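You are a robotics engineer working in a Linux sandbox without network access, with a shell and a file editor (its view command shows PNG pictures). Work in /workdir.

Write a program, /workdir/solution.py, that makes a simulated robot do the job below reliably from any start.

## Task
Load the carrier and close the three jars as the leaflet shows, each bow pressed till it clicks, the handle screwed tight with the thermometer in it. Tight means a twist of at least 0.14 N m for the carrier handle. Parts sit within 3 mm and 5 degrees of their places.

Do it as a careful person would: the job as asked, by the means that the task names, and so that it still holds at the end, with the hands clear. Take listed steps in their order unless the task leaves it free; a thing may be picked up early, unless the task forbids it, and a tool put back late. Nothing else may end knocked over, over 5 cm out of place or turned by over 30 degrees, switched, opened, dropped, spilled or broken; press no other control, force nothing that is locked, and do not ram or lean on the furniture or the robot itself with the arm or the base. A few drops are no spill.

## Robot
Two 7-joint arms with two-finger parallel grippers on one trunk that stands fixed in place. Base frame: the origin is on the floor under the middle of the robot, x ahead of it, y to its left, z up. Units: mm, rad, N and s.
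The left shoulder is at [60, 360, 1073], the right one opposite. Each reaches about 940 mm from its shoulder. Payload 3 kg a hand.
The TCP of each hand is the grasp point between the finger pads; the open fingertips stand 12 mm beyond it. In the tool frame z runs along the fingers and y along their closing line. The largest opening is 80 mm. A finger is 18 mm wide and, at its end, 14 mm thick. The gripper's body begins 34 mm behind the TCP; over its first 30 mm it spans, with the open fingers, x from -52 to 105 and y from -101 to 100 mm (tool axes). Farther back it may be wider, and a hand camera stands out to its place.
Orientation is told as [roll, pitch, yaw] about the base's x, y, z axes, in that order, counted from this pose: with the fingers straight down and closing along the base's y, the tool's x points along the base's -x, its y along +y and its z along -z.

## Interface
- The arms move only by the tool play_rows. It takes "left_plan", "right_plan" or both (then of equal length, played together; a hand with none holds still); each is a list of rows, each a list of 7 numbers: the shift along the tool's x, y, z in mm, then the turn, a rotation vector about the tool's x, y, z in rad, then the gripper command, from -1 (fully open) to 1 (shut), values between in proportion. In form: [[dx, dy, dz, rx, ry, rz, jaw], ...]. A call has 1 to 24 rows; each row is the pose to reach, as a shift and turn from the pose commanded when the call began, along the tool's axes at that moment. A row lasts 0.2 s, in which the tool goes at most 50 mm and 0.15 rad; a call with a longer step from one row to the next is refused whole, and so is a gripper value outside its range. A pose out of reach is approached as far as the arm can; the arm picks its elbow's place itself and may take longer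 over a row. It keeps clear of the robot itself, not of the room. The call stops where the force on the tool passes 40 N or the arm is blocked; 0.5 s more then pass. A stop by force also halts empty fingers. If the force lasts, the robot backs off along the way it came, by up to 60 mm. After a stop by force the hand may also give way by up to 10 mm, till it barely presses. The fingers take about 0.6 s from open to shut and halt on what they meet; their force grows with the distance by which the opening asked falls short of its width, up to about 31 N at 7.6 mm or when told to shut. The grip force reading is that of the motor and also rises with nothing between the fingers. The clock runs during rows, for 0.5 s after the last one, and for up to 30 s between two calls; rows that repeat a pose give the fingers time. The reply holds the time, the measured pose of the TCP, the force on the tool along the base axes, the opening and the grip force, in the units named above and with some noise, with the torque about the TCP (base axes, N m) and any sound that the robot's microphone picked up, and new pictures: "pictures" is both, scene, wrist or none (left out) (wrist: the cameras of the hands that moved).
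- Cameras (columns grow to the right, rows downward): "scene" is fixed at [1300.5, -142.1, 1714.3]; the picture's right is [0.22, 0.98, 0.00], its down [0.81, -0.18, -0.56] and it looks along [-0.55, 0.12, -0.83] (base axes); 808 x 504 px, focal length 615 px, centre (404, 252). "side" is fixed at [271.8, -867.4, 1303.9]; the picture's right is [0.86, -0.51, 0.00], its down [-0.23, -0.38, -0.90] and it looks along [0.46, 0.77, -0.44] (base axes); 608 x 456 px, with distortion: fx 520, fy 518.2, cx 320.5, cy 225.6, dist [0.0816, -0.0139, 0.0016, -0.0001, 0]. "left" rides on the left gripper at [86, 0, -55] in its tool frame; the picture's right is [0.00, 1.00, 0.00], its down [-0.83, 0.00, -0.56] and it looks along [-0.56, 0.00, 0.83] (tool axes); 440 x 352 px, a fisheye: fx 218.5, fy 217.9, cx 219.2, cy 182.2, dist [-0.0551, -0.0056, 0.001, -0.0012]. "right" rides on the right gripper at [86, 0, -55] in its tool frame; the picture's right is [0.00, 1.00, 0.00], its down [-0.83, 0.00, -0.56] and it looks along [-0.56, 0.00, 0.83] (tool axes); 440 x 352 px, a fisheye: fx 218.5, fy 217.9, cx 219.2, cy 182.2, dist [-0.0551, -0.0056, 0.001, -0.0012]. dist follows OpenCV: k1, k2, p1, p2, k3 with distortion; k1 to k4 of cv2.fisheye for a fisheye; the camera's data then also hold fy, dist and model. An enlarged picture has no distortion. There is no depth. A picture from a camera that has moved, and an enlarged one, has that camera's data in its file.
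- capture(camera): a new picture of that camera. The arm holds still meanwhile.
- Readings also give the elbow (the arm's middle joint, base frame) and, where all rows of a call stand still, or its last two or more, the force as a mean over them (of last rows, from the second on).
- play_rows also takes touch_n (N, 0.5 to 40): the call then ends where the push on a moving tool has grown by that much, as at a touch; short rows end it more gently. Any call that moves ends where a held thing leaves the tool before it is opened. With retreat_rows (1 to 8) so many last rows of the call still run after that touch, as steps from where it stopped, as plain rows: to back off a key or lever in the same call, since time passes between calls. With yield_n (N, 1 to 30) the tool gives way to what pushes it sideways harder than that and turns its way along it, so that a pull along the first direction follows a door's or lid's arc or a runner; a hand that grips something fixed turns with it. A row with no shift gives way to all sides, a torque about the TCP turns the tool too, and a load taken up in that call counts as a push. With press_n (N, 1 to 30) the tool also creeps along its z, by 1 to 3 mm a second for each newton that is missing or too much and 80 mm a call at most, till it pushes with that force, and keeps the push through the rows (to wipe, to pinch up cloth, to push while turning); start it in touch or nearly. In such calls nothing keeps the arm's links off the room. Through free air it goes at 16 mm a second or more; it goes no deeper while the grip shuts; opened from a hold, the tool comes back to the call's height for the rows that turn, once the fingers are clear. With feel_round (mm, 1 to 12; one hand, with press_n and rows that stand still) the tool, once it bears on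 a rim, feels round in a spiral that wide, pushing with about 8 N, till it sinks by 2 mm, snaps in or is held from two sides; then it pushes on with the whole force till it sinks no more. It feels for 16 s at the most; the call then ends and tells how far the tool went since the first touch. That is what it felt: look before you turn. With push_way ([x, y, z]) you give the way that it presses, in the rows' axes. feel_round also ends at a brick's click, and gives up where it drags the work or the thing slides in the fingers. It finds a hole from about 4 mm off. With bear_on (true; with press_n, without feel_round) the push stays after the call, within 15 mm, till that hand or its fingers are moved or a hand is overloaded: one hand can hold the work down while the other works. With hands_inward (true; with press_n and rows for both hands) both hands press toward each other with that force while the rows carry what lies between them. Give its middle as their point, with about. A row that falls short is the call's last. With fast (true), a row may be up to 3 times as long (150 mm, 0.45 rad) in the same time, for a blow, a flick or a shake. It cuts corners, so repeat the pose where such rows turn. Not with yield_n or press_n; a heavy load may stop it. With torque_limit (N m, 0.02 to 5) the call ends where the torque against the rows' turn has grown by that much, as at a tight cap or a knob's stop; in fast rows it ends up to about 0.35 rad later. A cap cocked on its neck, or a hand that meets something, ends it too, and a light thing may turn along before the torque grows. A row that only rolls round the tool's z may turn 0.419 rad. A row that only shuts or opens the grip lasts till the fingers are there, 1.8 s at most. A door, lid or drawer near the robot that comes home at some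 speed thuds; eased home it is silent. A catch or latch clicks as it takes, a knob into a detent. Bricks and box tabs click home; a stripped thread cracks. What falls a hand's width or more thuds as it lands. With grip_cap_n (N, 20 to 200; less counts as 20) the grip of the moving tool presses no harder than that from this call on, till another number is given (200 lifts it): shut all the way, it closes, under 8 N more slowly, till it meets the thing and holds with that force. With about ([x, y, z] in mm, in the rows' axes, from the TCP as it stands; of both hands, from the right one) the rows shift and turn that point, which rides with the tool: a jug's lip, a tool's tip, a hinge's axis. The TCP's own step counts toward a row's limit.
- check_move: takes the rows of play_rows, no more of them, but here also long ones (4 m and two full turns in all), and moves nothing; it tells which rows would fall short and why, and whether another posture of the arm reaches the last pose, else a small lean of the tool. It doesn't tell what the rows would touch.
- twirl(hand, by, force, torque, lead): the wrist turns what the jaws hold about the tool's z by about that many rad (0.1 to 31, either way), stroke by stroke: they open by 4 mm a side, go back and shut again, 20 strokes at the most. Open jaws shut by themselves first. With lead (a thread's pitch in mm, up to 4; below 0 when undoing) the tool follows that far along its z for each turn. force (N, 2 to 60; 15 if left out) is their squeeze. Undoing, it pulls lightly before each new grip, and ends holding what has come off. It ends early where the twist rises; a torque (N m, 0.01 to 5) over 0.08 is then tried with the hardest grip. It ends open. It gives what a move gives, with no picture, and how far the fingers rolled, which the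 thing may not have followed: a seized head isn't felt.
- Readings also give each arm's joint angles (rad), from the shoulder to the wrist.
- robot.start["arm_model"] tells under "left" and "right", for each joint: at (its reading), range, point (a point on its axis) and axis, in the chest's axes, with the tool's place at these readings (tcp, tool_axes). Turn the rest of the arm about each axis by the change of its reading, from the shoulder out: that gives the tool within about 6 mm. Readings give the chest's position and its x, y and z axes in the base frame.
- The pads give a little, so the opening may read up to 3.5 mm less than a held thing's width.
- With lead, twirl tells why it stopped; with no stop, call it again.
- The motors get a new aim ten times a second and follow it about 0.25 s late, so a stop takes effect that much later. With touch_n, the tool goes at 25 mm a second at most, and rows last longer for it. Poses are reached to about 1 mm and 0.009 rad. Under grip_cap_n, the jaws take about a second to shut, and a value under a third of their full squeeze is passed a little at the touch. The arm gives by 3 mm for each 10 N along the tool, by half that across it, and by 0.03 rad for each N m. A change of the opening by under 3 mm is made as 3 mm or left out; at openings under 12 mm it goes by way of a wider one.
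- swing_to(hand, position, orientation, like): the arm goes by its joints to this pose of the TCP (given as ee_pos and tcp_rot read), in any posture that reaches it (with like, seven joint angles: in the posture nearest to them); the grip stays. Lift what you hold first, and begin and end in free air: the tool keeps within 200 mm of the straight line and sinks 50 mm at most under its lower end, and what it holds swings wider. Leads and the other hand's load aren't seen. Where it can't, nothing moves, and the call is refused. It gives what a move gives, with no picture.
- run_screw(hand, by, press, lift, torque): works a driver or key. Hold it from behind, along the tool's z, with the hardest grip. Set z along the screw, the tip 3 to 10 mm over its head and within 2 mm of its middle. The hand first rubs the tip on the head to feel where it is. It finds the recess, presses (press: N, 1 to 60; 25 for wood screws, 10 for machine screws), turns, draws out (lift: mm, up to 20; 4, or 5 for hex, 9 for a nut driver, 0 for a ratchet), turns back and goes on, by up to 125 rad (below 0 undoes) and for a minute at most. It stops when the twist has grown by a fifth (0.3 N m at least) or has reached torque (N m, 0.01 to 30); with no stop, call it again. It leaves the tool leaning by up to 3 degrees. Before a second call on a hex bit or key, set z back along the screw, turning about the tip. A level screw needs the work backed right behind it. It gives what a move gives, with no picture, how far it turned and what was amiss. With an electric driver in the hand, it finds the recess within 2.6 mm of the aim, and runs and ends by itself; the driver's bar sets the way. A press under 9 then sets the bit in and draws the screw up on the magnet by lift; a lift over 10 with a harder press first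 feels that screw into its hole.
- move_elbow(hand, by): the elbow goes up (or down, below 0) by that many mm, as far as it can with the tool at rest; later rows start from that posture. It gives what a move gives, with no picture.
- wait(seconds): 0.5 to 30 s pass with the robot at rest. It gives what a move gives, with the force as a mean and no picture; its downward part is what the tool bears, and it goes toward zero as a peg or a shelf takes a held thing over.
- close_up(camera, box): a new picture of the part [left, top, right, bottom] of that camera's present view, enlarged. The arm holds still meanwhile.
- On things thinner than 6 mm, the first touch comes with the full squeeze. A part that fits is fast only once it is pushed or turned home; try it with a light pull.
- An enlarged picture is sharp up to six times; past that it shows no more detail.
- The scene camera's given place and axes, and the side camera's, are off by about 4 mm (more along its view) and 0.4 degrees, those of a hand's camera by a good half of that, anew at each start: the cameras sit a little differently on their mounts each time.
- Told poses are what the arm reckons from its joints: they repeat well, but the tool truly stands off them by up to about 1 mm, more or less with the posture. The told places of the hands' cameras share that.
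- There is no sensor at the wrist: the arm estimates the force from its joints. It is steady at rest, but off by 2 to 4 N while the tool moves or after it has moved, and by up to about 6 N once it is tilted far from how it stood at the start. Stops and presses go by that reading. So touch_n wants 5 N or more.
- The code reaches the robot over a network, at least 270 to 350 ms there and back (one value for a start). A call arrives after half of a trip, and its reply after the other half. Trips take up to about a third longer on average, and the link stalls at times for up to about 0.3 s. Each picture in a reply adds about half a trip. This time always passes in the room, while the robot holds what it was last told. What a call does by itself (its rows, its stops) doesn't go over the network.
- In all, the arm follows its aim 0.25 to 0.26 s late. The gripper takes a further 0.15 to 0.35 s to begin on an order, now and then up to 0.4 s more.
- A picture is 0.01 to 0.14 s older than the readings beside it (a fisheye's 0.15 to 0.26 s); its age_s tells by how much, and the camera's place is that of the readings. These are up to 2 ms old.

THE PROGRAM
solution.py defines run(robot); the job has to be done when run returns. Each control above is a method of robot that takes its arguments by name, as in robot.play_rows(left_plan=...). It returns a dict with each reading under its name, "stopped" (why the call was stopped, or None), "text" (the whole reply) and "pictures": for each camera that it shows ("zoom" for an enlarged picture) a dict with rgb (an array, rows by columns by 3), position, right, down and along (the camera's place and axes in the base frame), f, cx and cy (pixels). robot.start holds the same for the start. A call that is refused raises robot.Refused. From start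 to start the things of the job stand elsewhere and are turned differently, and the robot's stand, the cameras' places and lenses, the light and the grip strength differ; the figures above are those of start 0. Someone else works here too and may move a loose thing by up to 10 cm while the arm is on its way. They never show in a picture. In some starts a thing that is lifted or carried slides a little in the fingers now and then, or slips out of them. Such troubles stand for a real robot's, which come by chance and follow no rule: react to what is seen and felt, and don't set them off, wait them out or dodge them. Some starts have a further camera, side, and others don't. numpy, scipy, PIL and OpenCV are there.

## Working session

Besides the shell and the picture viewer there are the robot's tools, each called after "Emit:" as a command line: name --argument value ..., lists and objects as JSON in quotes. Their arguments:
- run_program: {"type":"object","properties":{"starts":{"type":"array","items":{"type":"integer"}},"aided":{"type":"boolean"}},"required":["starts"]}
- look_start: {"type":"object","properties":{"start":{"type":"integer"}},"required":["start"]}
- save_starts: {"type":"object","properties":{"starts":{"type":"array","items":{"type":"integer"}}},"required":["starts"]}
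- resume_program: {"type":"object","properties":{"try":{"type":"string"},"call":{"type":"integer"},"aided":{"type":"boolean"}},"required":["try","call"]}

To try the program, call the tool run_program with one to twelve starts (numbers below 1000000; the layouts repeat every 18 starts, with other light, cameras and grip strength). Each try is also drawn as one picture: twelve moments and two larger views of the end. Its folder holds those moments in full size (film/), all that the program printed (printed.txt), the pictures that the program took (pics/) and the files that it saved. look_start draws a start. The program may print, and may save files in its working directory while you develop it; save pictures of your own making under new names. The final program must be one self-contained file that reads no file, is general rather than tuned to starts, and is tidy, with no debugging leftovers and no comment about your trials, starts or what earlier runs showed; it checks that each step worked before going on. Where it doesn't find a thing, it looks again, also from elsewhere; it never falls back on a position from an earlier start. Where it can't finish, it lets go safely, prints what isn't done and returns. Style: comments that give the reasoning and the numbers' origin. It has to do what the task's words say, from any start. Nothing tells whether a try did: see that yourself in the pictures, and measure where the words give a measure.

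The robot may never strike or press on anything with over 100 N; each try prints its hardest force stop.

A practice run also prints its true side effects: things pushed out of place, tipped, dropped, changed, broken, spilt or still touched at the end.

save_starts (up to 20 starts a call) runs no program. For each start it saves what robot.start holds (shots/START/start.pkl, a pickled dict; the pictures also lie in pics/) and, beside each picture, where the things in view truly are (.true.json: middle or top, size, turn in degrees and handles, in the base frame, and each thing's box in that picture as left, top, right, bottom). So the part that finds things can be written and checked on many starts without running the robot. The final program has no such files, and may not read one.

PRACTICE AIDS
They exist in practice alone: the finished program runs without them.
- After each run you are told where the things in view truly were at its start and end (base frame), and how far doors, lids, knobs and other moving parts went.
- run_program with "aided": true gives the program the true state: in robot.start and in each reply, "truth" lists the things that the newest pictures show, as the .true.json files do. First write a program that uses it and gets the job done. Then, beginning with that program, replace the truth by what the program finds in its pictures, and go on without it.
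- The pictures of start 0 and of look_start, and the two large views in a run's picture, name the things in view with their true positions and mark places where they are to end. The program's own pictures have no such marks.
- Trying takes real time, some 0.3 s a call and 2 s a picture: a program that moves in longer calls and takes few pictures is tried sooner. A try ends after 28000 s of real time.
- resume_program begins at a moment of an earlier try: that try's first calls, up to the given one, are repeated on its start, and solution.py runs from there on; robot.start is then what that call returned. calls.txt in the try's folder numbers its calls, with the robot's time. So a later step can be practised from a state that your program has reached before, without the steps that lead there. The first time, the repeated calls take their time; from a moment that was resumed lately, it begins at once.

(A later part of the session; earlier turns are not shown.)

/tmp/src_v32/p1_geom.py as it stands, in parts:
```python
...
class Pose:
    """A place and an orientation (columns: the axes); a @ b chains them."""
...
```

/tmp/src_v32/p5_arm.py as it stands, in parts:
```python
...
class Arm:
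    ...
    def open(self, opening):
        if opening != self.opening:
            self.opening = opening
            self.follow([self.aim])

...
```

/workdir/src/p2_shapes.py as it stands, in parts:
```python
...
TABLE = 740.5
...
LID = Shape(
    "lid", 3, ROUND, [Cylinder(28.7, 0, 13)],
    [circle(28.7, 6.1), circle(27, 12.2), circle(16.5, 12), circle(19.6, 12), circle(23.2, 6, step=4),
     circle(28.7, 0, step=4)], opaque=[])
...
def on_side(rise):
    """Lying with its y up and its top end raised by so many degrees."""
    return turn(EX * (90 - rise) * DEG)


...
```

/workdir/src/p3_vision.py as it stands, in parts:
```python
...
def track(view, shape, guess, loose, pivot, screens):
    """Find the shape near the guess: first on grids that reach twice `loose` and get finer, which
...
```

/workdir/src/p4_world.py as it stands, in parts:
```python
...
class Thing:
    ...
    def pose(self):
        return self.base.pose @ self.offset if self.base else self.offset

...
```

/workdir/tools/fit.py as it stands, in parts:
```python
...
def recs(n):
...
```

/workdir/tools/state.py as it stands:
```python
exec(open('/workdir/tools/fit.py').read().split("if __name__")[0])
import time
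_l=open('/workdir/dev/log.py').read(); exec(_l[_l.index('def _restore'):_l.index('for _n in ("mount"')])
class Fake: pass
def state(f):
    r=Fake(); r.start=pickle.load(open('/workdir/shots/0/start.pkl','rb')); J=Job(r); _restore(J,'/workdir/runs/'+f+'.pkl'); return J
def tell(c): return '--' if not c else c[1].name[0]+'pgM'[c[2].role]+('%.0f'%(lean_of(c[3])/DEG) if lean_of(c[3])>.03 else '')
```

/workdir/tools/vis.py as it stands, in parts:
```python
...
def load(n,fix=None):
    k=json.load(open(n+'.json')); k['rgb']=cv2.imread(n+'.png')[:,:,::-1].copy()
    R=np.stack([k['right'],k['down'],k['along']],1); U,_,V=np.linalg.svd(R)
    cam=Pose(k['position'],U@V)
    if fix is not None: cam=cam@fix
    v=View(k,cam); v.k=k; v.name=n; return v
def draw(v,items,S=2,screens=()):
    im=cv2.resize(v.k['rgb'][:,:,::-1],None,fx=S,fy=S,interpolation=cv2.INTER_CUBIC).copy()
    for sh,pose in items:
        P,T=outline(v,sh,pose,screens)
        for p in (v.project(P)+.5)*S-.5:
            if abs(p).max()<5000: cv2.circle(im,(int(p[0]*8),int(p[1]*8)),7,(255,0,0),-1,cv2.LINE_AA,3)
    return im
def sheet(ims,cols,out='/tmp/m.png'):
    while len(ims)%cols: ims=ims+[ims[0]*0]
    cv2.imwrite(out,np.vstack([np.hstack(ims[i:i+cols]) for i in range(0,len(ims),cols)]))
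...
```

Emit:
run_program --starts '[0,1,2,3,4,5,7,9]' --aided true

```text
start 0: the program ran to its end; ended at 6222 s after 2155 calls; force stops 0; side effects: none; picture: runs/033_start0/film.png
truly, at the start (base frame, mm): jar carrier middle [787.0, -53.0, 751.0], turned -88.0 degrees; small jar of apricots middle [745.0, 103.0, 778.0], turned 71.0 degrees; rubber ring middle [663.0, -249.0, 758.0], turned -91.0 degrees; glass lid middle [589.0, 86.0, 746.0], turned 49.0 degrees; small jar of apricots middle [593.0, 432.0, 778.0], turned 124.0 degrees; rubber ring middle [753.0, -251.0, 758.0], turned -91.0 degrees; glass lid middle [858.0, 108.0, 746.0], turned 125.0 degrees; small jar of apricots middle [812.0, 251.0, 778.0], turned 21.0 degrees; rubber ring middle [843.0, -252.0, 758.0], turned -91.0 degrees; glass lid middle [633.0, 305.0, 746.0], turned -27.0 degrees; dial thermometer middle [767.0, -327.0, 769.0], turned 1.0 degrees; spring bow middle [682.0, 213.0, 746.0], turned -99.0 degrees; spring bow middle [701.0, 436.0, 746.0], turned 176.0 degrees; spring bow middle [793.0, 384.0, 746.0], turned -134.0 degrees; carrier handle middle [875.0, -471.0, 754.0], turned -85.0 degrees; draining board middle [753.0, -306.0, 765.0], turned -91.0 degrees
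truly, at the end (base frame, mm): jar carrier middle [672.0, -41.0, 751.0], turned -91.0 degrees; small jar of apricots middle [728.0, -42.0, 783.0], turned 85.0 degrees; rubber ring middle [645.0, 9.0, 813.0], turned -103.0 degrees; glass lid middle [748.0, 42.0, 749.0], turned 92.0 degrees; small jar of apricots middle [643.0, -89.0, 783.0], turned 123.0 degrees; rubber ring middle [643.0, -89.0, 813.0], turned -137.0 degrees; glass lid middle [728.0, -42.0, 821.0], turned 79.0 degrees; small jar of apricots middle [645.0, 9.0, 783.0], turned 19.0 degrees; rubber ring middle [727.0, -42.0, 813.0], turned -90.0 degrees; glass lid middle [642.0, -89.0, 821.0], turned -28.0 degrees; dial thermometer middle [771.0, -327.0, 769.0], turned 1.0 degrees; spring bow middle [682.0, 213.0, 746.0], turned -99.0 degrees; spring bow middle [701.0, 436.0, 746.0], turned 176.0 degrees; spring bow middle [793.0, 384.0, 746.0], turned -134.0 degrees; carrier handle middle [875.0, -471.0, 754.0], turned -85.0 degrees; draining board middle [752.0, -306.0, 765.0], turned -91.0 degrees
solution.py:1819: RuntimeWarning: invalid value encountered in arccos
  _wrap(World, "find_part", lambda s, r, v, sh, w: log("  things", f"v{v[-1].n} ways={len(w)}", " ".join(_say(t) + f"/{np.arccos(t.pose.R[2, 2]) / DEG:.0f}" for t in s.all(sh) if not t.base)))
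again: the ring slipped from the right hand
again: the ring slipped from the right hand
again: the right hand missed the ring
again: the lid slipped from the left hand
again: the right hand missed the lid
again: the right hand missed the lid
again: the right hand missed the lid
again: the lid isn't between the fingers
again: the lid isn't between the fingers
again: no lid is to be seen
again: no lid is to be seen
again: no lid is to be seen
stopped: a step fails again and again
not done: lid, bow, bow, bow, handle, thermometer

start 1: the program ran to its end; ended at 5038 s after 1682 calls; force stops 0; side effects: none; picture: runs/033_start1/film.png
truly, at the start (base frame, mm): jar carrier middle [777.0, 34.0, 751.0], turned -167.0 degrees; small jar of apricots middle [582.0, 498.0, 778.0], turned 27.0 degrees; rubber ring middle [630.0, -204.0, 758.0], turned -75.0 degrees; glass lid middle [679.0, 335.0, 746.0], turned -172.0 degrees; small jar of apricots middle [833.0, 196.0, 778.0], turned -102.0 degrees; rubber ring middle [717.0, -181.0, 758.0], turned -75.0 degrees; glass lid middle [792.0, 299.0, 746.0], turned 133.0 degrees; small jar of apricots middle [918.0, 380.0, 778.0], turned -106.0 degrees; rubber ring middle [805.0, -159.0, 758.0], turned -75.0 degrees; glass lid middle [610.0, 44.0, 746.0], turned 13.0 degrees; dial thermometer middle [889.0, -254.0, 769.0], turned -15.0 degrees; spring bow middle [571.0, 308.0, 746.0], turned -100.0 degrees; spring bow middle [697.0, 214.0, 746.0], turned 89.0 degrees; spring bow middle [794.0, 479.0, 746.0], turned -137.0 degrees; carrier handle middle [657.0, -333.0, 762.0], turned -75.0 degrees; draining board middle [731.0, -235.0, 765.0], turned -75.0 degrees
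truly, at the end (base frame, mm): jar carrier middle [690.0, -6.0, 751.0], turned -163.0 degrees; small jar of apricots middle [635.0, 6.0, 783.0], turned 107.0 degrees; rubber ring middle [635.0, 6.0, 813.0], turned -71.0 degrees; glass lid middle [635.0, 6.0, 821.0], turned -106.0 degrees; small jar of apricots middle [707.0, -60.0, 783.0], turned -100.0 degrees; rubber ring middle [707.0, -60.0, 813.0], turned -87.0 degrees; glass lid middle [730.0, -21.0, 774.0], turned 165.0 degrees; small jar of apricots middle [729.0, 35.0, 783.0], turned -165.0 degrees; rubber ring middle [761.0, -65.0, 752.0], turned -80.0 degrees; glass lid middle [706.0, -60.0, 821.0], turned 60.0 degrees; dial thermometer middle [893.0, -255.0, 769.0], turned -15.0 degrees; spring bow middle [571.0, 308.0, 746.0], turned -100.0 degrees; spring bow middle [697.0, 214.0, 746.0], turned 89.0 degrees; spring bow middle [794.0, 479.0, 746.0], turned -137.0 degrees; carrier handle middle [657.0, -333.0, 762.0], turned -75.0 degrees; draining board middle [731.0, -235.0, 765.0], turned -75.0 degrees
solution.py:1819: RuntimeWarning: invalid value encountered in arccos
  _wrap(World, "find_part", lambda s, r, v, sh, w: log("  things", f"v{v[-1].n} ways={len(w)}", " ".join(_say(t) + f"/{np.arccos(t.pose.R[2, 2]) / DEG:.0f}" for t in s.all(sh) if not t.base)))
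again: the jar isn't between the fingers
again: the ring slipped from the right hand
again: there is no way to take the ring
again: there is no way to take the ring
again: there is no way to take the ring
again: there is no way to take the ring
again: there is no way to take the ring
again: there is no way to take the ring
again: there is no way to take the ring
again: the lid slipped from the left hand
again: the lid slipped from the left hand
again: the lid slipped from the left hand
again: the right arm fell short
again: the right hand missed the lid
again: no lid is to be seen
again: no lid is to be seen
stopped: a step fails again and again
not done: lid, bow, bow, bow, handle, thermometer

start 2: the program ran to its end; ended at 1203 s after 526 calls; force stops 0; side effects: none; picture: runs/033_start2/film.png
truly, at the start (base frame, mm): jar carrier middle [739.0, -105.0, 751.0], turned -89.0 degrees; small jar of apricots middle [589.0, -139.0, 778.0], turned -124.0 degrees; rubber ring middle [625.0, -274.0, 758.0], turned -89.0 degrees; glass lid middle [658.0, 326.0, 746.0], turned -69.0 degrees; small jar of apricots middle [587.0, 57.0, 778.0], turned -74.0 degrees; rubber ring middle [715.0, -273.0, 758.0], turned -89.0 degrees; glass lid middle [827.0, 194.0, 746.0], turned 118.0 degrees; small jar of apricots middle [779.0, 61.0, 778.0], turned 68.0 degrees; rubber ring middle [805.0, -271.0, 758.0], turned -89.0 degrees; glass lid middle [700.0, 167.0, 746.0], turned -92.0 degrees; dial thermometer middle [821.0, -522.0, 761.0], turned -76.0 degrees; spring bow middle [588.0, -42.0, 746.0], turned -90.0 degrees; spring bow middle [639.0, 245.0, 746.0], turned -5.0 degrees; spring bow middle [784.0, 333.0, 746.0], turned 82.0 degrees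; carrier handle middle [872.0, -422.0, 758.0], turned -145.0 degrees; draining board middle [716.0, -328.0, 765.0], turned -89.0 degrees
truly, at the end (base frame, mm): jar carrier middle [664.0, -65.0, 751.0], turned -94.0 degrees; small jar of apricots middle [633.0, -111.0, 783.0], turned -144.0 degrees; rubber ring middle [634.0, -55.0, 772.0], turned 156.0 degrees; glass lid middle [640.0, -14.0, 820.0], turned -67.0 degrees; small jar of apricots middle [720.0, -68.0, 783.0], turned -76.0 degrees; rubber ring middle [720.0, -68.0, 813.0], turned -38.0 degrees; glass lid middle [632.0, -110.0, 821.0], turned 115.0 degrees; small jar of apricots middle [639.0, -14.0, 783.0], turned 152.0 degrees; rubber ring middle [633.0, -111.0, 813.0], turned -152.0 degrees; glass lid middle [720.0, -68.0, 821.0], turned -57.0 degrees; dial thermometer middle [821.0, -522.0, 761.0], turned -76.0 degrees; spring bow middle [719.0, -620.0, 746.0], turned -135.0 degrees; spring bow middle [639.0, 245.0, 746.0], turned -5.0 degrees; spring bow middle [784.0, 333.0, 746.0], turned 82.0 degrees; carrier handle middle [872.0, -422.0, 758.0], turned -145.0 degrees; draining board middle [716.0, -328.0, 765.0], turned -89.0 degrees
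solution.py:1819: RuntimeWarning: invalid value encountered in arccos
  _wrap(World, "find_part", lambda s, r, v, sh, w: log("  things", f"v{v[-1].n} ways={len(w)}", " ".join(_say(t) + f"/{np.arccos(t.pose.R[2, 2]) / DEG:.0f}" for t in s.all(sh) if not t.base)))
again: the jar isn't between the fingers
again: the jar slipped from the left hand
again: the ring slipped from the right hand
again: the ring slipped from the right hand
again: the ring slipped from the right hand
again: the ring slipped from the right hand
again: the ring slipped from the right hand
again: there is no way to take the ring
again: there is no way to take the ring
again: there is no way to take the ring
again: there is no way to take the ring
again: there is no way to take the ring
again: there is no way to take the ring
again: there is no way to take the ring
again: the lid slipped from the left hand
again: the lid slipped from the left hand
again: the lid slipped from the left hand
again: the lid slipped from the left hand
not done: bow, bow, bow, handle, thermometer

start 3: the program ran to its end; ended at 892 s after 426 calls; force stops 0; side effects: none; picture: runs/033_start3/film.png
truly, at the start (base frame, mm): jar carrier middle [746.0, 38.0, 751.0], turned 90.0 degrees; small jar of apricots middle [581.0, 15.0, 778.0], turned -28.0 degrees; rubber ring middle [630.0, -200.0, 758.0], turned -92.0 degrees; glass lid middle [578.0, 105.0, 746.0], turned -174.0 degrees; small jar of apricots middle [950.0, 321.0, 778.0], turned -126.0 degrees; rubber ring middle [720.0, -203.0, 758.0], turned -92.0 degrees; glass lid middle [743.0, 311.0, 746.0], turned -83.0 degrees; small jar of apricots middle [833.0, 250.0, 778.0], turned -88.0 degrees; rubber ring middle [810.0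, -206.0, 758.0], turned -92.0 degrees; glass lid middle [798.0, 411.0, 746.0], turned -133.0 degrees; dial thermometer middle [651.0, -419.0, 752.0], turned 161.0 degrees; spring bow middle [724.0, 201.0, 746.0], turned -165.0 degrees; spring bow middle [637.0, 420.0, 746.0], turned 177.0 degrees; spring bow middle [620.0, 203.0, 746.0], turned 38.0 degrees; carrier handle middle [839.0, -387.0, 758.0], turned -152.0 degrees; draining board middle [718.0, -258.0, 765.0], turned -92.0 degrees
truly, at the end (base frame, mm): jar carrier middle [689.0, 0.0, 751.0], turned 89.0 degrees; small jar of apricots middle [717.0, -50.0, 783.0], turned -149.0 degrees; rubber ring middle [633.0, 2.0, 813.0], turned -94.0 degrees; glass lid middle [716.0, -49.0, 821.0], turned -146.0 degrees; small jar of apricots middle [719.0, 48.0, 783.0], turned -157.0 degrees; rubber ring middle [716.0, -50.0, 813.0], turned -147.0 degrees; glass lid middle [718.0, 48.0, 821.0], turned -3.0 degrees; small jar of apricots middle [633.0, 2.0, 783.0], turned -135.0 degrees; rubber ring middle [719.0, 48.0, 813.0], turned -141.0 degrees; glass lid middle [633.0, 2.0, 821.0], turned -44.0 degrees; dial thermometer middle [651.0, -419.0, 752.0], turned 161.0 degrees; spring bow middle [724.0, 201.0, 746.0], turned -165.0 degrees; spring bow middle [637.0, 420.0, 746.0], turned 177.0 degrees; spring bow middle [620.0, 203.0, 746.0], turned 38.0 degrees; carrier handle middle [839.0, -387.0, 758.0], turned -152.0 degrees; draining board middle [718.0, -258.0, 765.0], turned -92.0 degrees
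solution.py:1819: RuntimeWarning: invalid value encountered in arccos
  _wrap(World, "find_part", lambda s, r, v, sh, w: log("  things", f"v{v[-1].n} ways={len(w)}", " ".join(_say(t) + f"/{np.arccos(t.pose.R[2, 2]) / DEG:.0f}" for t in s.all(sh) if not t.base)))
again: the jar slipped from the left hand
again: the carrier isn't between the fingers
again: the ring slipped from the right hand
again: the ring slipped from the right hand
again: the right hand missed the ring
again: the lid slipped from the left hand
again: the lid slipped from the left hand
again: the lid slipped from the left hand
again: the left hand missed the lid
not done: bow, bow, bow, handle, thermometer

start 4: the program ran to its end; ended at 4036 s after 1465 calls; force stops 0; side effects: none; picture: runs/033_start4/film.png
truly, at the start (base frame, mm): jar carrier middle [776.0, 34.0, 751.0], turned -97.0 degrees; small jar of apricots middle [685.0, 425.0, 778.0], turned 15.0 degrees; rubber ring middle [637.0, -186.0, 758.0], turned -98.0 degrees; glass lid middle [587.0, 31.0, 746.0], turned -33.0 degrees; small jar of apricots middle [794.0, 200.0, 778.0], turned 142.0 degrees; rubber ring middle [726.0, -199.0, 758.0], turned -98.0 degrees; glass lid middle [631.0, 335.0, 746.0], turned 0.0 degrees; small jar of apricots middle [678.0, 219.0, 778.0], turned 25.0 degrees; rubber ring middle [815.0, -212.0, 758.0], turned -98.0 degrees; glass lid middle [765.0, 294.0, 746.0], turned -102.0 degrees; dial thermometer middle [758.0, -286.0, 769.0], turned 111.0 degrees; spring bow middle [770.0, 510.0, 746.0], turned -93.0 degrees; spring bow middle [563.0, 426.0, 746.0], turned -100.0 degrees; spring bow middle [807.0, 384.0, 746.0], turned -129.0 degrees; carrier handle middle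 [725.0, -363.0, 757.0], turned 23.0 degrees; draining board middle [718.0, -253.0, 765.0], turned -98.0 degrees
truly, at the end (base frame, mm): jar carrier middle [690.0, 10.0, 751.0], turned -99.0 degrees; small jar of apricots middle [656.0, -33.0, 783.0], turned 21.0 degrees; rubber ring middle [656.0, -33.0, 813.0], turned -111.0 degrees; glass lid middle [657.0, -33.0, 821.0], turned 17.0 degrees; small jar of apricots middle [670.0, 62.0, 783.0], turned 133.0 degrees; rubber ring middle [745.0, 3.0, 813.0], turned -96.0 degrees; glass lid middle [757.0, 80.0, 751.0], turned 141.0 degrees; small jar of apricots middle [746.0, 2.0, 783.0], turned 31.0 degrees; rubber ring middle [670.0, 62.0, 813.0], turned -94.0 degrees; glass lid middle [746.0, 3.0, 821.0], turned -6.0 degrees; dial thermometer middle [759.0, -289.0, 769.0], turned 111.0 degrees; spring bow middle [770.0, 510.0, 746.0], turned -93.0 degrees; spring bow middle [563.0, 426.0, 746.0], turned -100.0 degrees; spring bow middle [807.0, 384.0, 746.0], turned -129.0 degrees; carrier handle middle [725.0, -363.0, 757.0], turned 23.0 degrees; draining board middle [718.0, -253.0, 765.0], turned -98.0 degrees
solution.py:1819: RuntimeWarning: invalid value encountered in arccos
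  _wrap(World, "find_part", lambda s, r, v, sh, w: log("  things", f"v{v[-1].n} ways={len(w)}", " ".join(_say(t) + f"/{np.arccos(t.pose.R[2, 2]) / DEG:.0f}" for t in s.all(sh) if not t.base)))
again: the lid slipped from the left hand
again: the lid slipped from the left hand
again: the left hand missed the lid
again: the lid slipped from the left hand
again: no lid is to be seen
again: no lid is to be seen
again: no lid is to be seen
again: no lid is to be seen
again: no lid is to be seen
again: no lid is to be seen
again: no lid is to be seen
again: no lid is to be seen
stopped: a step fails again and again
not done: lid, bow, bow, bow, handle, thermometer

start 5: the program ran to its end; ended at 1052 s after 478 calls; force stops 0; side effects: none; picture: runs/033_start5/film.png
truly, at the start (base frame, mm): jar carrier middle [763.0, 49.0, 751.0], turned -13.0 degrees; small jar of apricots middle [691.0, 237.0, 778.0], turned -102.0 degrees; rubber ring middle [665.0, -150.0, 758.0], turned -88.0 degrees; glass lid middle [683.0, 340.0, 746.0], turned -102.0 degrees; small jar of apricots middle [576.0, 164.0, 778.0], turned 169.0 degrees; rubber ring middle [755.0, -147.0, 758.0], turned -88.0 degrees; glass lid middle [606.0, 491.0, 746.0], turned 135.0 degrees; small jar of apricots middle [789.0, 263.0, 778.0], turned -7.0 degrees; rubber ring middle [845.0, -143.0, 758.0], turned -88.0 degrees; glass lid middle [884.0, 293.0, 746.0], turned 49.0 degrees; dial thermometer middle [771.0, -407.0, 761.0], turned -163.0 degrees; spring bow middle [592.0, 386.0, 746.0], turned -9.0 degrees; spring bow middle [739.0, 471.0, 746.0], turned 90.0 degrees; spring bow middle [822.0, 401.0, 746.0], turned -91.0 degrees; carrier handle middle [600.0, -372.0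, 754.0], turned 50.0 degrees; draining board middle [757.0, -201.0, 765.0], turned -88.0 degrees
truly, at the end (base frame, mm): jar carrier middle [690.0, 21.0, 751.0], turned -11.0 degrees; small jar of apricots middle [733.0, -16.0, 783.0], turned -98.0 degrees; rubber ring middle [701.0, 75.0, 813.0], turned -78.0 degrees; glass lid middle [700.0, 75.0, 821.0], turned -52.0 degrees; small jar of apricots middle [638.0, 1.0, 783.0], turned 127.0 degrees; rubber ring middle [638.0, 1.0, 813.0], turned -132.0 degrees; glass lid middle [732.0, -16.0, 821.0], turned 40.0 degrees; small jar of apricots middle [701.0, 76.0, 783.0], turned -18.0 degrees; rubber ring middle [733.0, -16.0, 813.0], turned -101.0 degrees; glass lid middle [638.0, 2.0, 821.0], turned -8.0 degrees; dial thermometer middle [771.0, -407.0, 761.0], turned -163.0 degrees; spring bow middle [592.0, 386.0, 746.0], turned -9.0 degrees; spring bow middle [739.0, 471.0, 746.0], turned 90.0 degrees; spring bow middle [822.0, 401.0, 746.0], turned -91.0 degrees; carrier handle middle [600.0, -372.0, 754.0], turned 50.0 degrees; draining board middle [757.0, -202.0, 765.0], turned -88.0 degrees
solution.py:1819: RuntimeWarning: invalid value encountered in arccos
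  _wrap(World, "find_part", lambda s, r, v, sh, w: log("  things", f"v{v[-1].n} ways={len(w)}", " ".join(_say(t) + f"/{np.arccos(t.pose.R[2, 2]) / DEG:.0f}" for t in s.all(sh) if not t.base)))
again: the ring slipped from the right hand
again: the ring slipped from the right hand
again: the ring slipped from the right hand
again: the lid isn't between the fingers
again: the lid slipped from the left hand
again: the lid slipped from the left hand
again: the lid slipped from the left hand
again: the lid isn't between the fingers
again: the left hand met something over the lid
again: the left hand met something over the lid
again: the left hand met something over the lid
again: the left hand met something over the lid
again: the left hand met something over the lid
not done: bow, bow, bow, handle, thermometer

start 7: the program ran to its end; ended at 2684 s after 1014 calls; force stops 0; side effects: none; picture: runs/033_start7/film.png
truly, at the start (base frame, mm): jar carrier middle [781.0, 24.0, 751.0], turned -87.0 degrees; small jar of apricots middle [605.0, 203.0, 778.0], turned 12.0 degrees; rubber ring middle [679.0, -162.0, 758.0], turned -96.0 degrees; glass lid middle [594.0, 445.0, 746.0], turned 87.0 degrees; small jar of apricots middle [624.0, 6.0, 778.0], turned -62.0 degrees; rubber ring middle [769.0, -171.0, 758.0], turned -96.0 degrees; glass lid middle [623.0, 307.0, 746.0], turned -72.0 degrees; small jar of apricots middle [820.0, 458.0, 778.0], turned 97.0 degrees; rubber ring middle [858.0, -180.0, 758.0], turned -96.0 degrees; glass lid middle [715.0, 407.0, 746.0], turned -14.0 degrees; dial thermometer middle [568.0, -184.0, 761.0], turned -59.0 degrees; spring bow middle [784.0, 197.0, 746.0], turned 102.0 degrees; spring bow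 middle [788.0, 310.0, 746.0], turned -10.0 degrees; spring bow middle [877.0, 231.0, 746.0], turned -62.0 degrees; carrier handle middle [782.0, -358.0, 758.0], turned -145.0 degrees; draining board middle [763.0, -226.0, 765.0], turned -96.0 degrees
truly, at the end (base frame, mm): 
solution.py:1819: RuntimeWarning: invalid value encountered in arccos
  _wrap(World, "find_part", lambda s, r, v, sh, w: log("  things", f"v{v[-1].n} ways={len(w)}", " ".join(_say(t) + f"/{np.arccos(t.pose.R[2, 2]) / DEG:.0f}" for t in s.all(sh) if not t.base)))
again: the jar slipped from the left hand
again: the jar slipped from the left hand
again: the lid slipped from the left hand
again: the lid slipped from the left hand
again: the lid isn't between the fingers
again: the lid slipped from the left hand
again: the lid isn't between the fingers
again: the lid doesn't go in
again: the lid doesn't go in
again: the lid doesn't go in
again: the lid doesn't go in
again: the lid doesn't go in
again: the lid doesn't go in
again: the lid doesn't go in
stopped: a step fails again and again
not done: lid, bow, bow, bow, handle, thermometer

start 9: the program ran to its end; ended at 470 s after 201 calls; force stops 0; side effects: none; picture: runs/033_start9/film.png
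truly, at the start (base frame, mm): jar carrier middle [787.0, -167.0, 751.0], turned 73.0 degrees; small jar of apricots middle [641.0, 307.0, 778.0], turned 169.0 degrees; rubber ring middle [676.0, -364.0, 758.0], turned -92.0 degrees; glass lid middle [614.0, -156.0, 746.0], turned 31.0 degrees; small jar of apricots middle [900.0, 159.0, 778.0], turned 24.0 degrees; rubber ring middle [766.0, -366.0, 758.0], turned -92.0 degrees; glass lid middle [684.0, 37.0, 746.0], turned 8.0 degrees; small jar of apricots middle [783.0, 18.0, 778.0], turned 82.0 degrees; rubber ring middle [856.0, -369.0, 758.0], turned -92.0 degrees; glass lid middle [723.0, 175.0, 746.0], turned -123.0 degrees; dial thermometer middle [828.0, -590.0, 752.0], turned 91.0 degrees; spring bow middle [597.0, -2.0, 746.0], turned -77.0 degrees; spring bow middle [753.0, 324.0, 746.0], turned 165.0 degrees; spring bow middle [594.0, 108.0, 746.0], turned 159.0 degrees; carrier handle middle [640.0, -509.0, 758.0], turned 73.0 degrees
truly, at the end (base frame, mm): jar carrier middle [649.0, -83.0, 751.0], turned 71.0 degrees; small jar of apricots middle [596.0, -65.0, 783.0], turned -179.0 degrees; rubber ring middle [676.0, -364.0, 758.0], turned -92.0 degrees; glass lid middle [620.0, -622.0, 746.0], turned 31.0 degrees; small jar of apricots middle [925.0, -213.0, 768.0], turned 162.0 degrees; rubber ring middle [766.0, -366.0, 758.0], turned -92.0 degrees; glass lid middle [600.0, 461.0, 746.0], turned 8.0 degrees; small jar of apricots middle [659.0, -139.0, 783.0], turned 79.0 degrees; rubber ring middle [856.0, -369.0, 758.0], turned -92.0 degrees; glass lid middle [723.0, 175.0, 746.0], turned -123.0 degrees; dial thermometer middle [828.0, -590.0, 752.0], turned 91.0 degrees; spring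 bow middle [600.0, -260.0, 746.0], turned -122.0 degrees; spring bow middle [753.0, 324.0, 746.0], turned 165.0 degrees; spring bow middle [594.0, 108.0, 746.0], turned 159.0 degrees; carrier handle middle [640.0, -509.0, 758.0], turned 73.0 degrees; draining board middle [764.0, -421.0, 765.0], turned -92.0 degrees
solution.py:1819: RuntimeWarning: invalid value encountered in arccos
  _wrap(World, "find_part", lambda s, r, v, sh, w: log("  things", f"v{v[-1].n} ways={len(w)}", " ".join(_say(t) + f"/{np.arccos(t.pose.R[2, 2]) / DEG:.0f}" for t in s.all(sh) if not t.base)))
again: the jar slipped from the left hand
again: there is no way to take the jar
again: there is no way to take the jar
again: there is no way to take the jar
again: there is no way to take the jar
again: there is no way to take the jar
again: there is no way to take the jar
again: there is no way to take the jar
stopped: a step fails again and again
not done: jar, ring, ring, ring, lid, lid, lid, bow, bow, bow, handle, thermometer
```

```bash
cd /workdir; sed -i 's/np.arccos(t.pose.R\[2, 2\])/np.arccos(np.clip(t.pose.R[2, 2], -1, 1))/' dev/log.py; for d in runs/033_start*; do echo == $d; grep "^TRUTH\|^GAVE\|^TROUBLE" $d/log.txt | grep -v slipped | cut -c1-130 | awk '{k=$0; sub(/c[0-9]+/,"",k); sub(/v[0-9]+\+[0-9]+/,"",k)} k!=p{print} {p=k}' | head -16; done
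```

```text
== runs/033_start0
TRUTH ring [655.0, -192.0, 749.0] tilt=15 r=153 v38+1 err=[1.0, 0.0, 1.0] tilt=0
TRUTH ring [655.0, -193.0, 749.0] tilt=16 r=154 v41+1 err=[1.0, -0.0, 1.0] tilt=0
TROUBLE in pick after c147: the right hand missed the ring
TRUTH lid [748.0, 42.0, 749.0] tilt=174 r=111 v70+1 err=[2.0, 0.0, 3.0] tilt=0
TRUTH lid [748.0, 42.0, 749.0] tilt=174 r=111 v72+1 err=[3.0, 2.0, 3.0] tilt=0
TRUTH lid [748.0, 42.0, 749.0] tilt=174 r=111 v74+11 err=[5.0, 4.0, 11.0] tilt=20
TRUTH lid [748.0, 42.0, 749.0] tilt=174 r=111 v86+11 err=[1.0, 3.0, 8.0] tilt=20
TRUTH lid [748.0, 42.0, 749.0] tilt=174 r=110 v106+11 err=[4.0, 4.0, 10.0] tilt=20
TRUTH lid [748.0, 42.0, 749.0] tilt=174 r=110 v118+11 err=[26.0, -356.0, 16.0] tilt=77
TRUTH lid [748.0, 42.0, 749.0] tilt=174 r=110 v130+11 err=[24.0, -357.0, 8.0] tilt=77
TRUTH lid [748.0, 42.0, 749.0] tilt=174 r=110 v142+11 err=[17.0, -360.0, 31.0] tilt=73
TRUTH lid [748.0, 42.0, 749.0] tilt=174 r=110 v154+11 err=[0.0, 3.0, 9.0] tilt=22
TRUTH lid [748.0, 42.0, 749.0] tilt=174 r=110 v166+19 MISS
TROUBLE in pick after c570: the right hand missed the lid
TROUBLE in pick after c596: the lid isn't between the fingers
TRUTH lid [748.0, 42.0, 749.0] tilt=174 r=110 v201+11 err=[4.0, -1.0, 7.0] tilt=32
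== runs/033_start1
TROUBLE in pick after c67: the jar isn't between the fingers
TRUTH jar [597.0, 442.0, 778.0] tilt=0 r=453 v22+1 err=[1.0, 2.0, 1.0] tilt=0
TRUTH ring [761.0, -65.0, 752.0] tilt=22 r=94 v57+11 err=[-1.0, 1.0, 2.0] tilt=0
TROUBLE in make_room after c233: there is no way to take the ring
GAVE UP ring
TRUTH lid [642.0, 70.0, 751.0] tilt=10 r=88 v81+1 err=[0.0, 4.0, 1.0] tilt=0
TRUTH lid [632.0, 143.0, 746.0] tilt=0 r=158 v88+1 err=[1.0, 2.0, 1.0] tilt=0
TRUTH lid [730.0, -21.0, 774.0] tilt=90 r=44 v97+11 err=[163.0, -222.0, -9.0] tilt=80
TRUTH lid [730.0, -21.0, 774.0] tilt=90 r=44 v115+11 err=[162.0, -229.0, -10.0] tilt=80
TRUTH lid [730.0, -21.0, 774.0] tilt=90 r=44 v127+11 err=[158.0, -239.0, -6.0] tilt=80
TRUTH lid [730.0, -21.0, 774.0] tilt=90 r=44 v139+11 err=[163.0, -213.0, 7.0] tilt=80
TRUTH lid [730.0, -21.0, 774.0] tilt=90 r=44 v151+11 err=[157.0, -245.0, -9.0] tilt=82
TRUTH lid [730.0, -21.0, 774.0] tilt=90 r=44 v163+11 err=[-43.0, -32.0, 8.0] tilt=36
TRUTH lid [730.0, -21.0, 774.0] tilt=90 r=44 v175+11 err=[-43.0, -32.0, 9.0] tilt=36
TRUTH lid [730.0, -21.0, 774.0] tilt=90 r=44 v187+11 err=[6.0, 15.0, -4.0] tilt=75
TRUTH lid [730.0, -21.0, 774.0] tilt=90 r=44 v199+11 err=[-189.0, -544.0, 14.0] tilt=72
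== runs/033_start2
TROUBLE in pick after c98: the jar isn't between the fingers
TRUTH jar [572.0, 395.0, 778.0] tilt=0 r=469 v26+1 err=[1.0, -0.0, 1.0] tilt=0
TRUTH jar [746.0, 41.0, 778.0] tilt=0 r=133 v41+1 err=[2.0, -0.0, 0.0] tilt=0
TRUTH ring [631.0, -207.0, 747.0] tilt=11 r=146 v50+1 err=[2.0, 1.0, 3.0] tilt=0
TRUTH ring [627.0, -181.0, 741.0] tilt=180 r=123 v53+1 err=[2.0, 0.0, 6.0] tilt=0
TRUTH ring [675.0, -191.0, 746.0] tilt=9 r=127 v56+1 err=[1.0, 1.0, 4.0] tilt=0
TRUTH ring [634.0, -55.0, 772.0] tilt=68 r=32 v78+11 err=[2.0, -1.0, 6.0] tilt=69
TROUBLE in make_room after c354: there is no way to take the ring
GAVE UP ring
TRUTH lid [647.0, 94.0, 746.0] tilt=0 r=159 v112+1 err=[2.0, 0.0, 1.0] tilt=0
TRUTH lid [646.0, 49.0, 749.0] tilt=6 r=115 v115+1 err=[1.0, -0.0, 3.0] tilt=0
TRUTH lid [677.0, 53.0, 756.0] tilt=21 r=118 v118+1 err=[2.0, 3.0, -9.0] tilt=0
TRUTH lid [639.0, 49.0, 749.0] tilt=6 r=117 v127+1 err=[40.0, 4.0, -2.0] tilt=0
== runs/033_start3
TRUTH jar [666.0, 137.0, 769.0] tilt=89 r=128 v17+11 err=[1.0, -1.0, -1.0] tilt=87
TROUBLE in pick after c90: the carrier isn't between the fingers
TRUTH ring [721.0, -202.0, 758.0] tilt=0 r=204 v65+1 err=[1.0, -0.0, 1.0] tilt=0
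TRUTH ring [780.0, -129.0, 746.0] tilt=9 r=157 v74+1 err=[1.0, 1.0, 4.0] tilt=0
TROUBLE in pick after c273: the right hand missed the ring
TRUTH lid [570.0, 107.0, 746.0] tilt=0 r=160 v85+1 err=[0.0, -0.0, 1.0] tilt=0
TRUTH lid [593.0, 75.0, 746.0] tilt=0 r=122 v88+1 err=[1.0, -1.0, 6.0] tilt=0
TRUTH lid [670.0, 92.0, 751.0] tilt=9 r=94 v91+1 err=[1.0, -0.0, 1.0] tilt=0
TROUBLE in pick after c397: the left hand missed the lid
TRUTH lid [638.0, 85.0, 750.0] tilt=8 r=101 v109+1 err=[0.0, -1.0, 2.0] tilt=0
== runs/033_start4
TRUTH lid [708.0, 173.0, 746.0] tilt=0 r=164 v64+1 err=[-1.0, 0.0, 1.0] tilt=0
TRUTH lid [726.0, 93.0, 751.0] tilt=10 r=91 v67+1 err=[-0.0, 0.0, 1.0] tilt=0
TROUBLE in pick after c251: the left hand missed the lid
TRUTH lid [757.0, 80.0, 751.0] tilt=171 r=98 v78+1 err=[-1.0, -0.0, 1.0] tilt=0
TRUTH lid [757.0, 80.0, 751.0] tilt=171 r=97 v86+1 err=[-1.0, -0.0, 1.0] tilt=0
TRUTH lid [757.0, 80.0, 751.0] tilt=171 r=97 v88+11 err=[3.0, 2.0, 9.0] tilt=22
TRUTH lid [757.0, 80.0, 751.0] tilt=171 r=97 v100+11 err=[2.0, 4.0, 13.0] tilt=34
TRUTH lid [757.0, 80.0, 751.0] tilt=171 r=97 v112+11 err=[4.0, 5.0, 19.0] tilt=37
TRUTH lid [757.0, 80.0, 751.0] tilt=171 r=97 v124+19 MISS
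TRUTH lid [757.0, 80.0, 751.0] tilt=171 r=97 v152+19 err=[-1.0, 3.0, 6.0] tilt=22
TRUTH lid [757.0, 80.0, 751.0] tilt=171 r=97 v172+19 MISS
TRUTH lid [757.0, 80.0, 751.0] tilt=171 r=97 v200+11 err=[-215.0, -72.0, 37.0] tilt=64
TRUTH lid [757.0, 80.0, 751.0] tilt=171 r=97 v212+19 err=[-222.0, -312.0, 20.0] tilt=75
TRUTH lid [757.0, 80.0, 751.0] tilt=171 r=97 v232+11 err=[2.0, 4.0, 15.0] tilt=20
TRUTH lid [757.0, 80.0, 751.0] tilt=171 r=97 v244+19 err=[-4.0, 1.0, 9.0] tilt=24
TRUTH lid [757.0, 80.0, 751.0] tilt=171 r=97 v264+11 err=[-216.0, -73.0, 32.0] tilt=64
== runs/033_start5
TRUTH ring [665.0, -148.0, 758.0] tilt=0 r=168 v38+1 err=[-0.0, -2.0, 1.0] tilt=0
TRUTH ring [657.0, -96.0, 749.0] tilt=0 r=119 v41+1 err=[-0.0, -2.0, 1.0] tilt=0
TRUTH ring [652.0, -80.0, 748.0] tilt=4 r=105 v44+1 err=[0.0, -1.0, 2.0] tilt=0
TROUBLE in pick after c230: the lid isn't between the fingers
TRUTH lid [653.0, 433.0, 746.0] tilt=0 r=416 v67+1 err=[-1.0, -3.0, 1.0] tilt=0
TRUTH lid [643.0, 123.0, 749.0] tilt=6 r=114 v70+1 err=[-1.0, -2.0, 4.0] tilt=0
TRUTH lid [664.0, 187.0, 746.0] tilt=0 r=170 v73+1 err=[-1.0, -2.0, 1.0] tilt=0
TRUTH lid [657.0, 146.0, 756.0] tilt=21 r=131 v76+11 err=[-2.0, -1.0, 11.0] tilt=25
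TROUBLE in pick after c297: the lid isn't between the fingers
TRUTH lid [657.0, 146.0, 756.0] tilt=21 r=131 v89+19 MISS
TROUBLE in pick after c346: the left hand met something over the lid
== runs/033_start7
TRUTH jar [619.0, 140.0, 778.0] tilt=0 r=136 v22+1 err=[1.0, 0.0, 1.0] tilt=0
TRUTH jar [845.0, 345.0, 769.0] tilt=89 r=366 v37+11 err=[2.0, 1.0, -1.0] tilt=87
TRUTH lid [707.0, 97.0, 751.0] tilt=0 r=83 v81+11 err=[1.0, 2.0, 6.0] tilt=6
TRUTH lid [751.0, 117.0, 746.0] tilt=180 r=121 v98+1 err=[0.0, 0.0, 6.0] tilt=0
TROUBLE in pick after c350: the lid isn't between the fingers
TRUTH lid [751.0, 117.0, 746.0] tilt=180 r=121 v101+1 err=[0.0, 1.0, 6.0] tilt=0
TRUTH lid [734.0, 77.0, 763.0] tilt=8 r=79 v104+11 err=[4.0, 1.0, 7.0] tilt=10
TROUBLE in pick after c434: the lid isn't between the fingers
TRUTH lid [751.0, 117.0, 746.0] tilt=180 r=121 v127+19 err=[3.0, 2.0, 9.0] tilt=21
TRUTH lid [751.0, 117.0, 746.0] tilt=180 r=121 v147+19 MISS
TRUTH lid [751.0, 117.0, 746.0] tilt=180 r=121 v175+19 err=[-216.0, -72.0, 20.0] tilt=63
TRUTH lid [751.0, 117.0, 746.0] tilt=180 r=121 v195+11 err=[-2.0, 3.0, 14.0] tilt=22
TRUTH lid [751.0, 117.0, 746.0] tilt=180 r=121 v207+19 MISS
TROUBLE in insert after c772: the lid doesn't go in
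TRUTH lid [620.0, 241.0, 746.0] tilt=180 r=232 v289+11 err=[2.0, -2.0, 8.0] tilt=20
TROUBLE in insert after c907: the lid doesn't go in
== runs/033_start9
TRUTH jar [925.0, -213.0, 768.0] tilt=89 r=305 v40+11 err=[-1.0, 2.0, 0.0] tilt=87
TROUBLE in make_room after c188: there is no way to take the jar
GAVE UP jar
```

```bash
cd /workdir && cat tools/fit.py | head -60; grep -n "lid" runs/033_start7/log.txt | grep -v "^    c" | sed -n '/v098/,$p' | cut -c1-150 | head -50
```

```text
exec(open('/workdir/tools/vis.py').read())
import pickle
SH={s.name:s for s in (CARRIER,JAR,RING,LID,BOW,HANDLE,THERMOMETER,BOARD,LEAFLET)}
def recs(n):
    out=[]
    with open(n+'.pkl','rb') as f:
        while True:
            try: r=pickle.load(f)
            except EOFError: break
            r['guess']=Pose(*r['guess']); r['fit']=Pose(*r['fit']); r['shape']=SH[r['shape']]
            sc=[]
            for p,kind,q,half in r['screens']:
                s=(Box if kind=='Box' else Cylinder).__new__(Box if kind=='Box' else Cylinder); s.pose=Pose(*q); s.half=half; sc.append((Pose(*p),s))
            r['screens']=sc; out.append(r)
    return out
def show(names,cols=3,S=1.0,raw=False,key='fit'):
    ims=[]
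    for n in names:
        k=0
        if ':' in n: n,k=n.split(':'); k=int(k)
        n='/workdir/runs/'+n; v=load(n)
        if raw: ims.append(draw(v,[],S))
        if os.path.exists(n+'.pkl'): r=recs(n)[k]; ims.append(draw(v,[(r['shape'],r[key])],S,r['screens']))
        elif not raw: ims.append(draw(v,[],S))
    h=max(i.shape[0] for i in ims); w=max(i.shape[1] for i in ims)
    sheet([np.pad(i,((0,h-i.shape[0]),(0,w-i.shape[1]),(0,0))) for i in ims],cols)
if __name__=='__main__' and len(sys.argv)>1: show(sys.argv[2:],int(sys.argv[1]),float(os.environ.get('S',1)),bool(os.environ.get('RAW')))
```

```bash
cd /workdir && grep -v "^    c" runs/033_start7/log.txt | sed -n '/v98+1/,$p' | cut -c1-150 | head -24;  grep -v "^    c" runs/033_start7/log.txt | sed -n '/v289+11/,$p' | cut -c1-150 | head -16
```

```text
TRUTH lid [751.0, 117.0, 746.0] tilt=180 r=121 v98+1 err=[0.0, 0.0, 6.0] tilt=0
pick lid@[716.0, 407.0, 747.0],lid@[751.0, 117.0, 752.0]
  v099 lid loose=[4.0, 4.0, 0.5, 0.0, 0.0, 0.0] m=0.55/1.0 at=[751.1, 116.1, 752.2] d=[-0.3, -1.2, 0.2] rot=[-0.0, 0.0, 0.0] 0.1s
  v099 lid loose=[4.0, 4.0, 0.5, 0.0, 0.0, 0.0] m=0.35/1.0 at=[751.4, 117.2, 746.9] d=[0.0, -0.1, -0.1] rot=[-0.0, 0.0, 0.0] 0.1s
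  v099 lid loose=[4.0, 4.0, 4.0, 6.0, 6.0, 0.0] m=0.50/1.0 at=[751.5, 117.6, 751.7] d=[0.2, 0.3, -0.3] rot=[-7.7, 2.0, -0.0] 0.9s
  v099 lid loose=[4.0, 4.0, 0.5, 0.0, 0.0, 0.0] m=0.55/1.0 at=[751.1, 116.1, 752.2] d=[-0.4, -1.5, 0.1] rot=[-0.0, 0.0, -0.0] 0.1s
  v099 lid loose=[4.0, 4.0, 0.5, 0.0, 0.0, 0.0] m=0.36/1.0 at=[751.6, 117.9, 747.3] d=[0.0, 0.2, 0.4] rot=[-0.0, 0.0, -0.0] 0.1s
  v100 lid loose=[2.0, 2.0, 0.5, 0.0, 0.0, 0.0] m=0.30/1.0 at=[751.0, 115.7, 752.6] d=[-0.1, -0.4, 0.4] rot=[-0.0, 0.0, -0.0] 0.1s
TROUBLE in pick after c350: the lid isn't between the fingers
recover 
lose lid@[751.0, 116.0, 752.0]
find_part  lid 
  things v101 ways=1 lid@[716.0, 407.0, 747.0]/0 lid@[751.0, 118.0, 752.0]/nan
TRUTH lid [751.0, 117.0, 746.0] tilt=180 r=121 v101+1 err=[0.0, 1.0, 6.0] tilt=0
pick lid@[716.0, 407.0, 747.0],lid@[751.0, 118.0, 752.0]
  v102 lid loose=[4.0, 4.0, 0.5, 0.0, 0.0, 0.0] m=0.82/1.0 at=[715.6, 407.1, 747.6] d=[-0.8, 0.3, 0.5] rot=[-0.0, 0.0, -0.0] 0.2s
  v103 lid loose=[2.0, 2.0, 0.5, 0.0, 0.0, 0.0] m=0.70/1.0 at=[715.5, 406.4, 748.0] d=[-0.1, -0.7, 0.4] rot=[0.0, 0.0, -0.0] 0.1s
  GOT lid@[715.0, 407.0, 748.0] left role=0 spot=[0.0, 0.0, 4.0] lean=0 w=55.9 in tool [-0.7, 0.0, 9.7]
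put_on left lid
DROP lid from [715.0, 407.0, 748.0] row 17
TROUBLE in put_on after c362: the lid slipped from the left hand
recover 
lose lid@[740.0, 19.0, 848.0]
find_part  lid 
TRUTH lid [620.0, 241.0, 746.0] tilt=180 r=232 v289+11 err=[2.0, -2.0, 8.0] tilt=20
pick lid@[622.0, 239.0, 754.0]
  v300 lid loose=[4.0, 4.0, 4.0, 6.0, 6.0, 0.0] m=0.54/1.0 at=[620.9, 240.2, 753.4] d=[-1.1, 0.9, -0.9] rot=[-14.7, -10.9, -0.2] 0.8s
  v300 lid loose=[4.0, 4.0, 0.5, 0.0, 0.0, 0.0] m=0.46/1.0 at=[620.9, 240.2, 746.6] d=[-0.0, 0.1, -0.4] rot=[0.0, 0.0, 0.0] 0.1s
  v301 lid loose=[2.0, 2.0, 0.5, 0.0, 0.0, 0.0] m=0.38/1.0 at=[620.8, 239.3, 746.5] d=[-0.1, -0.9, -0.1] rot=[0.0, 0.0, -0.0] 0.1s
  GOT lid@[621.0, 240.0, 747.0] left role=0 spot=[0.0, 0.0, 4.0] lean=0 w=55.6 in tool [0.2, 0.0, 9.9]
put_on left lid
  v302 carrier loose=[3.0, 3.0, 0.7, 0.0, 0.0, 2.0] m=0.96/1.0 at=[681.7, 18.3, 751.6] d=[-0.1, 0.5, -0.4] rot=[0.0, 0.0, -0.0] 0.2s
sight_held left lid@[653.0, 65.0, 848.0]
  v303 lid loose=[2.0, 1.0, 2.0, 1.5, 2.5, 0.0] m=0.26/1.0 at=[653.3, 65.8, 848.4] d=[0.3, 0.5, 0.1] rot=[0.7, -0.6, 0.0] 0.2s
  v303 lid loose=[5.0, 2.5, 5.0, 3.8, 6.3, 0.0] m=0.26/1.0 at=[653.3, 66.0, 848.6] d=[0.2, 0.7, 0.4] rot=[1.1, -0.8, 0.0] 0.7s
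insert left  
TROUBLE in insert after c907: the lid doesn't go in
recover 
put_on left lid
  v304 carrier loose=[3.0, 3.0, 0.7, 0.0, 0.0, 2.0] m=0.95/1.0 at=[681.7, 17.8, 752.0] d=[0.1, -0.5, 0.4] rot=[0.0, -0.0, 0.0] 0.2s
```

```bash
cd /workdir && cat > /tmp/t2.py <<'E'
exec(open('/workdir/tools/state.py').read())
ims=[]
for n in sys.argv[1:]:
    n='/workdir/runs/'+n; v=load(n); r=recs(n)[0]; P=r['fit']; m=P(LID.middle); row=[]
    best={}
    for name,R in (('up',np.eye(3)),('flip',on_side(-90))):
        G=Pose(np.array([m[0],m[1],TABLE+6.5])-R@LID.middle,R)
        f=track(v,LID,G,(4,4,4,6,6,0),LID.middle,r['screens']); best[name]=f
        row.append('%s %.2f %s tilt %.0f'%(name,f.match,f.pose(LID.middle).round(1),np.degrees(np.arccos(np.clip(f.pose.R[2,2],-1,1)))))
    print(n[14:],*row,sep=' | ')
    ims+= [draw(v,[],.8),draw(v,[(LID,best['flip'].pose)],.8)]
h=max(i.shape[0] for i in ims); w=max(i.shape[1] for i in ims)
sheet([np.pad(i,((0,h-i.shape[0]),(0,w-i.shape[1]),(0,0))) for i in ims],4)
E
python3 /tmp/t2.py 033_start7/v099 033_start7/v300 033_start7/v102 033_start0/v071 033_start4/v079 033_start7/v100
```

```text
033_start7/v099 | up 0.47 [751.5 117.5 751.4] tilt 8 | flip 0.74 [751.1 116.3 745.6] tilt 180
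033_start7/v300 | up 0.50 [620.8 242.  751.7] tilt 14 | flip 0.71 [620.9 240.2 745.8] tilt 179
033_start7/v102 | up 0.86 [715.9 407.2 748.2] tilt 0 | flip 0.50 [715.5 407.1 746.4] tilt 180
033_start0/v071 | up 0.42 [750.4  44.5 755. ] tilt 12 | flip 0.42 [750.4  44.3 751.8] tilt 163
033_start4/v079 | up 0.75 [763.6 293.1 747.1] tilt 1 | flip 0.46 [763.2 293.  745.2] tilt 180
033_start7/v100 | up 0.39 [751.1 115.9 746.7] tilt 0 | flip 0.58 [751.1 116.1 746. ] tilt 180
```

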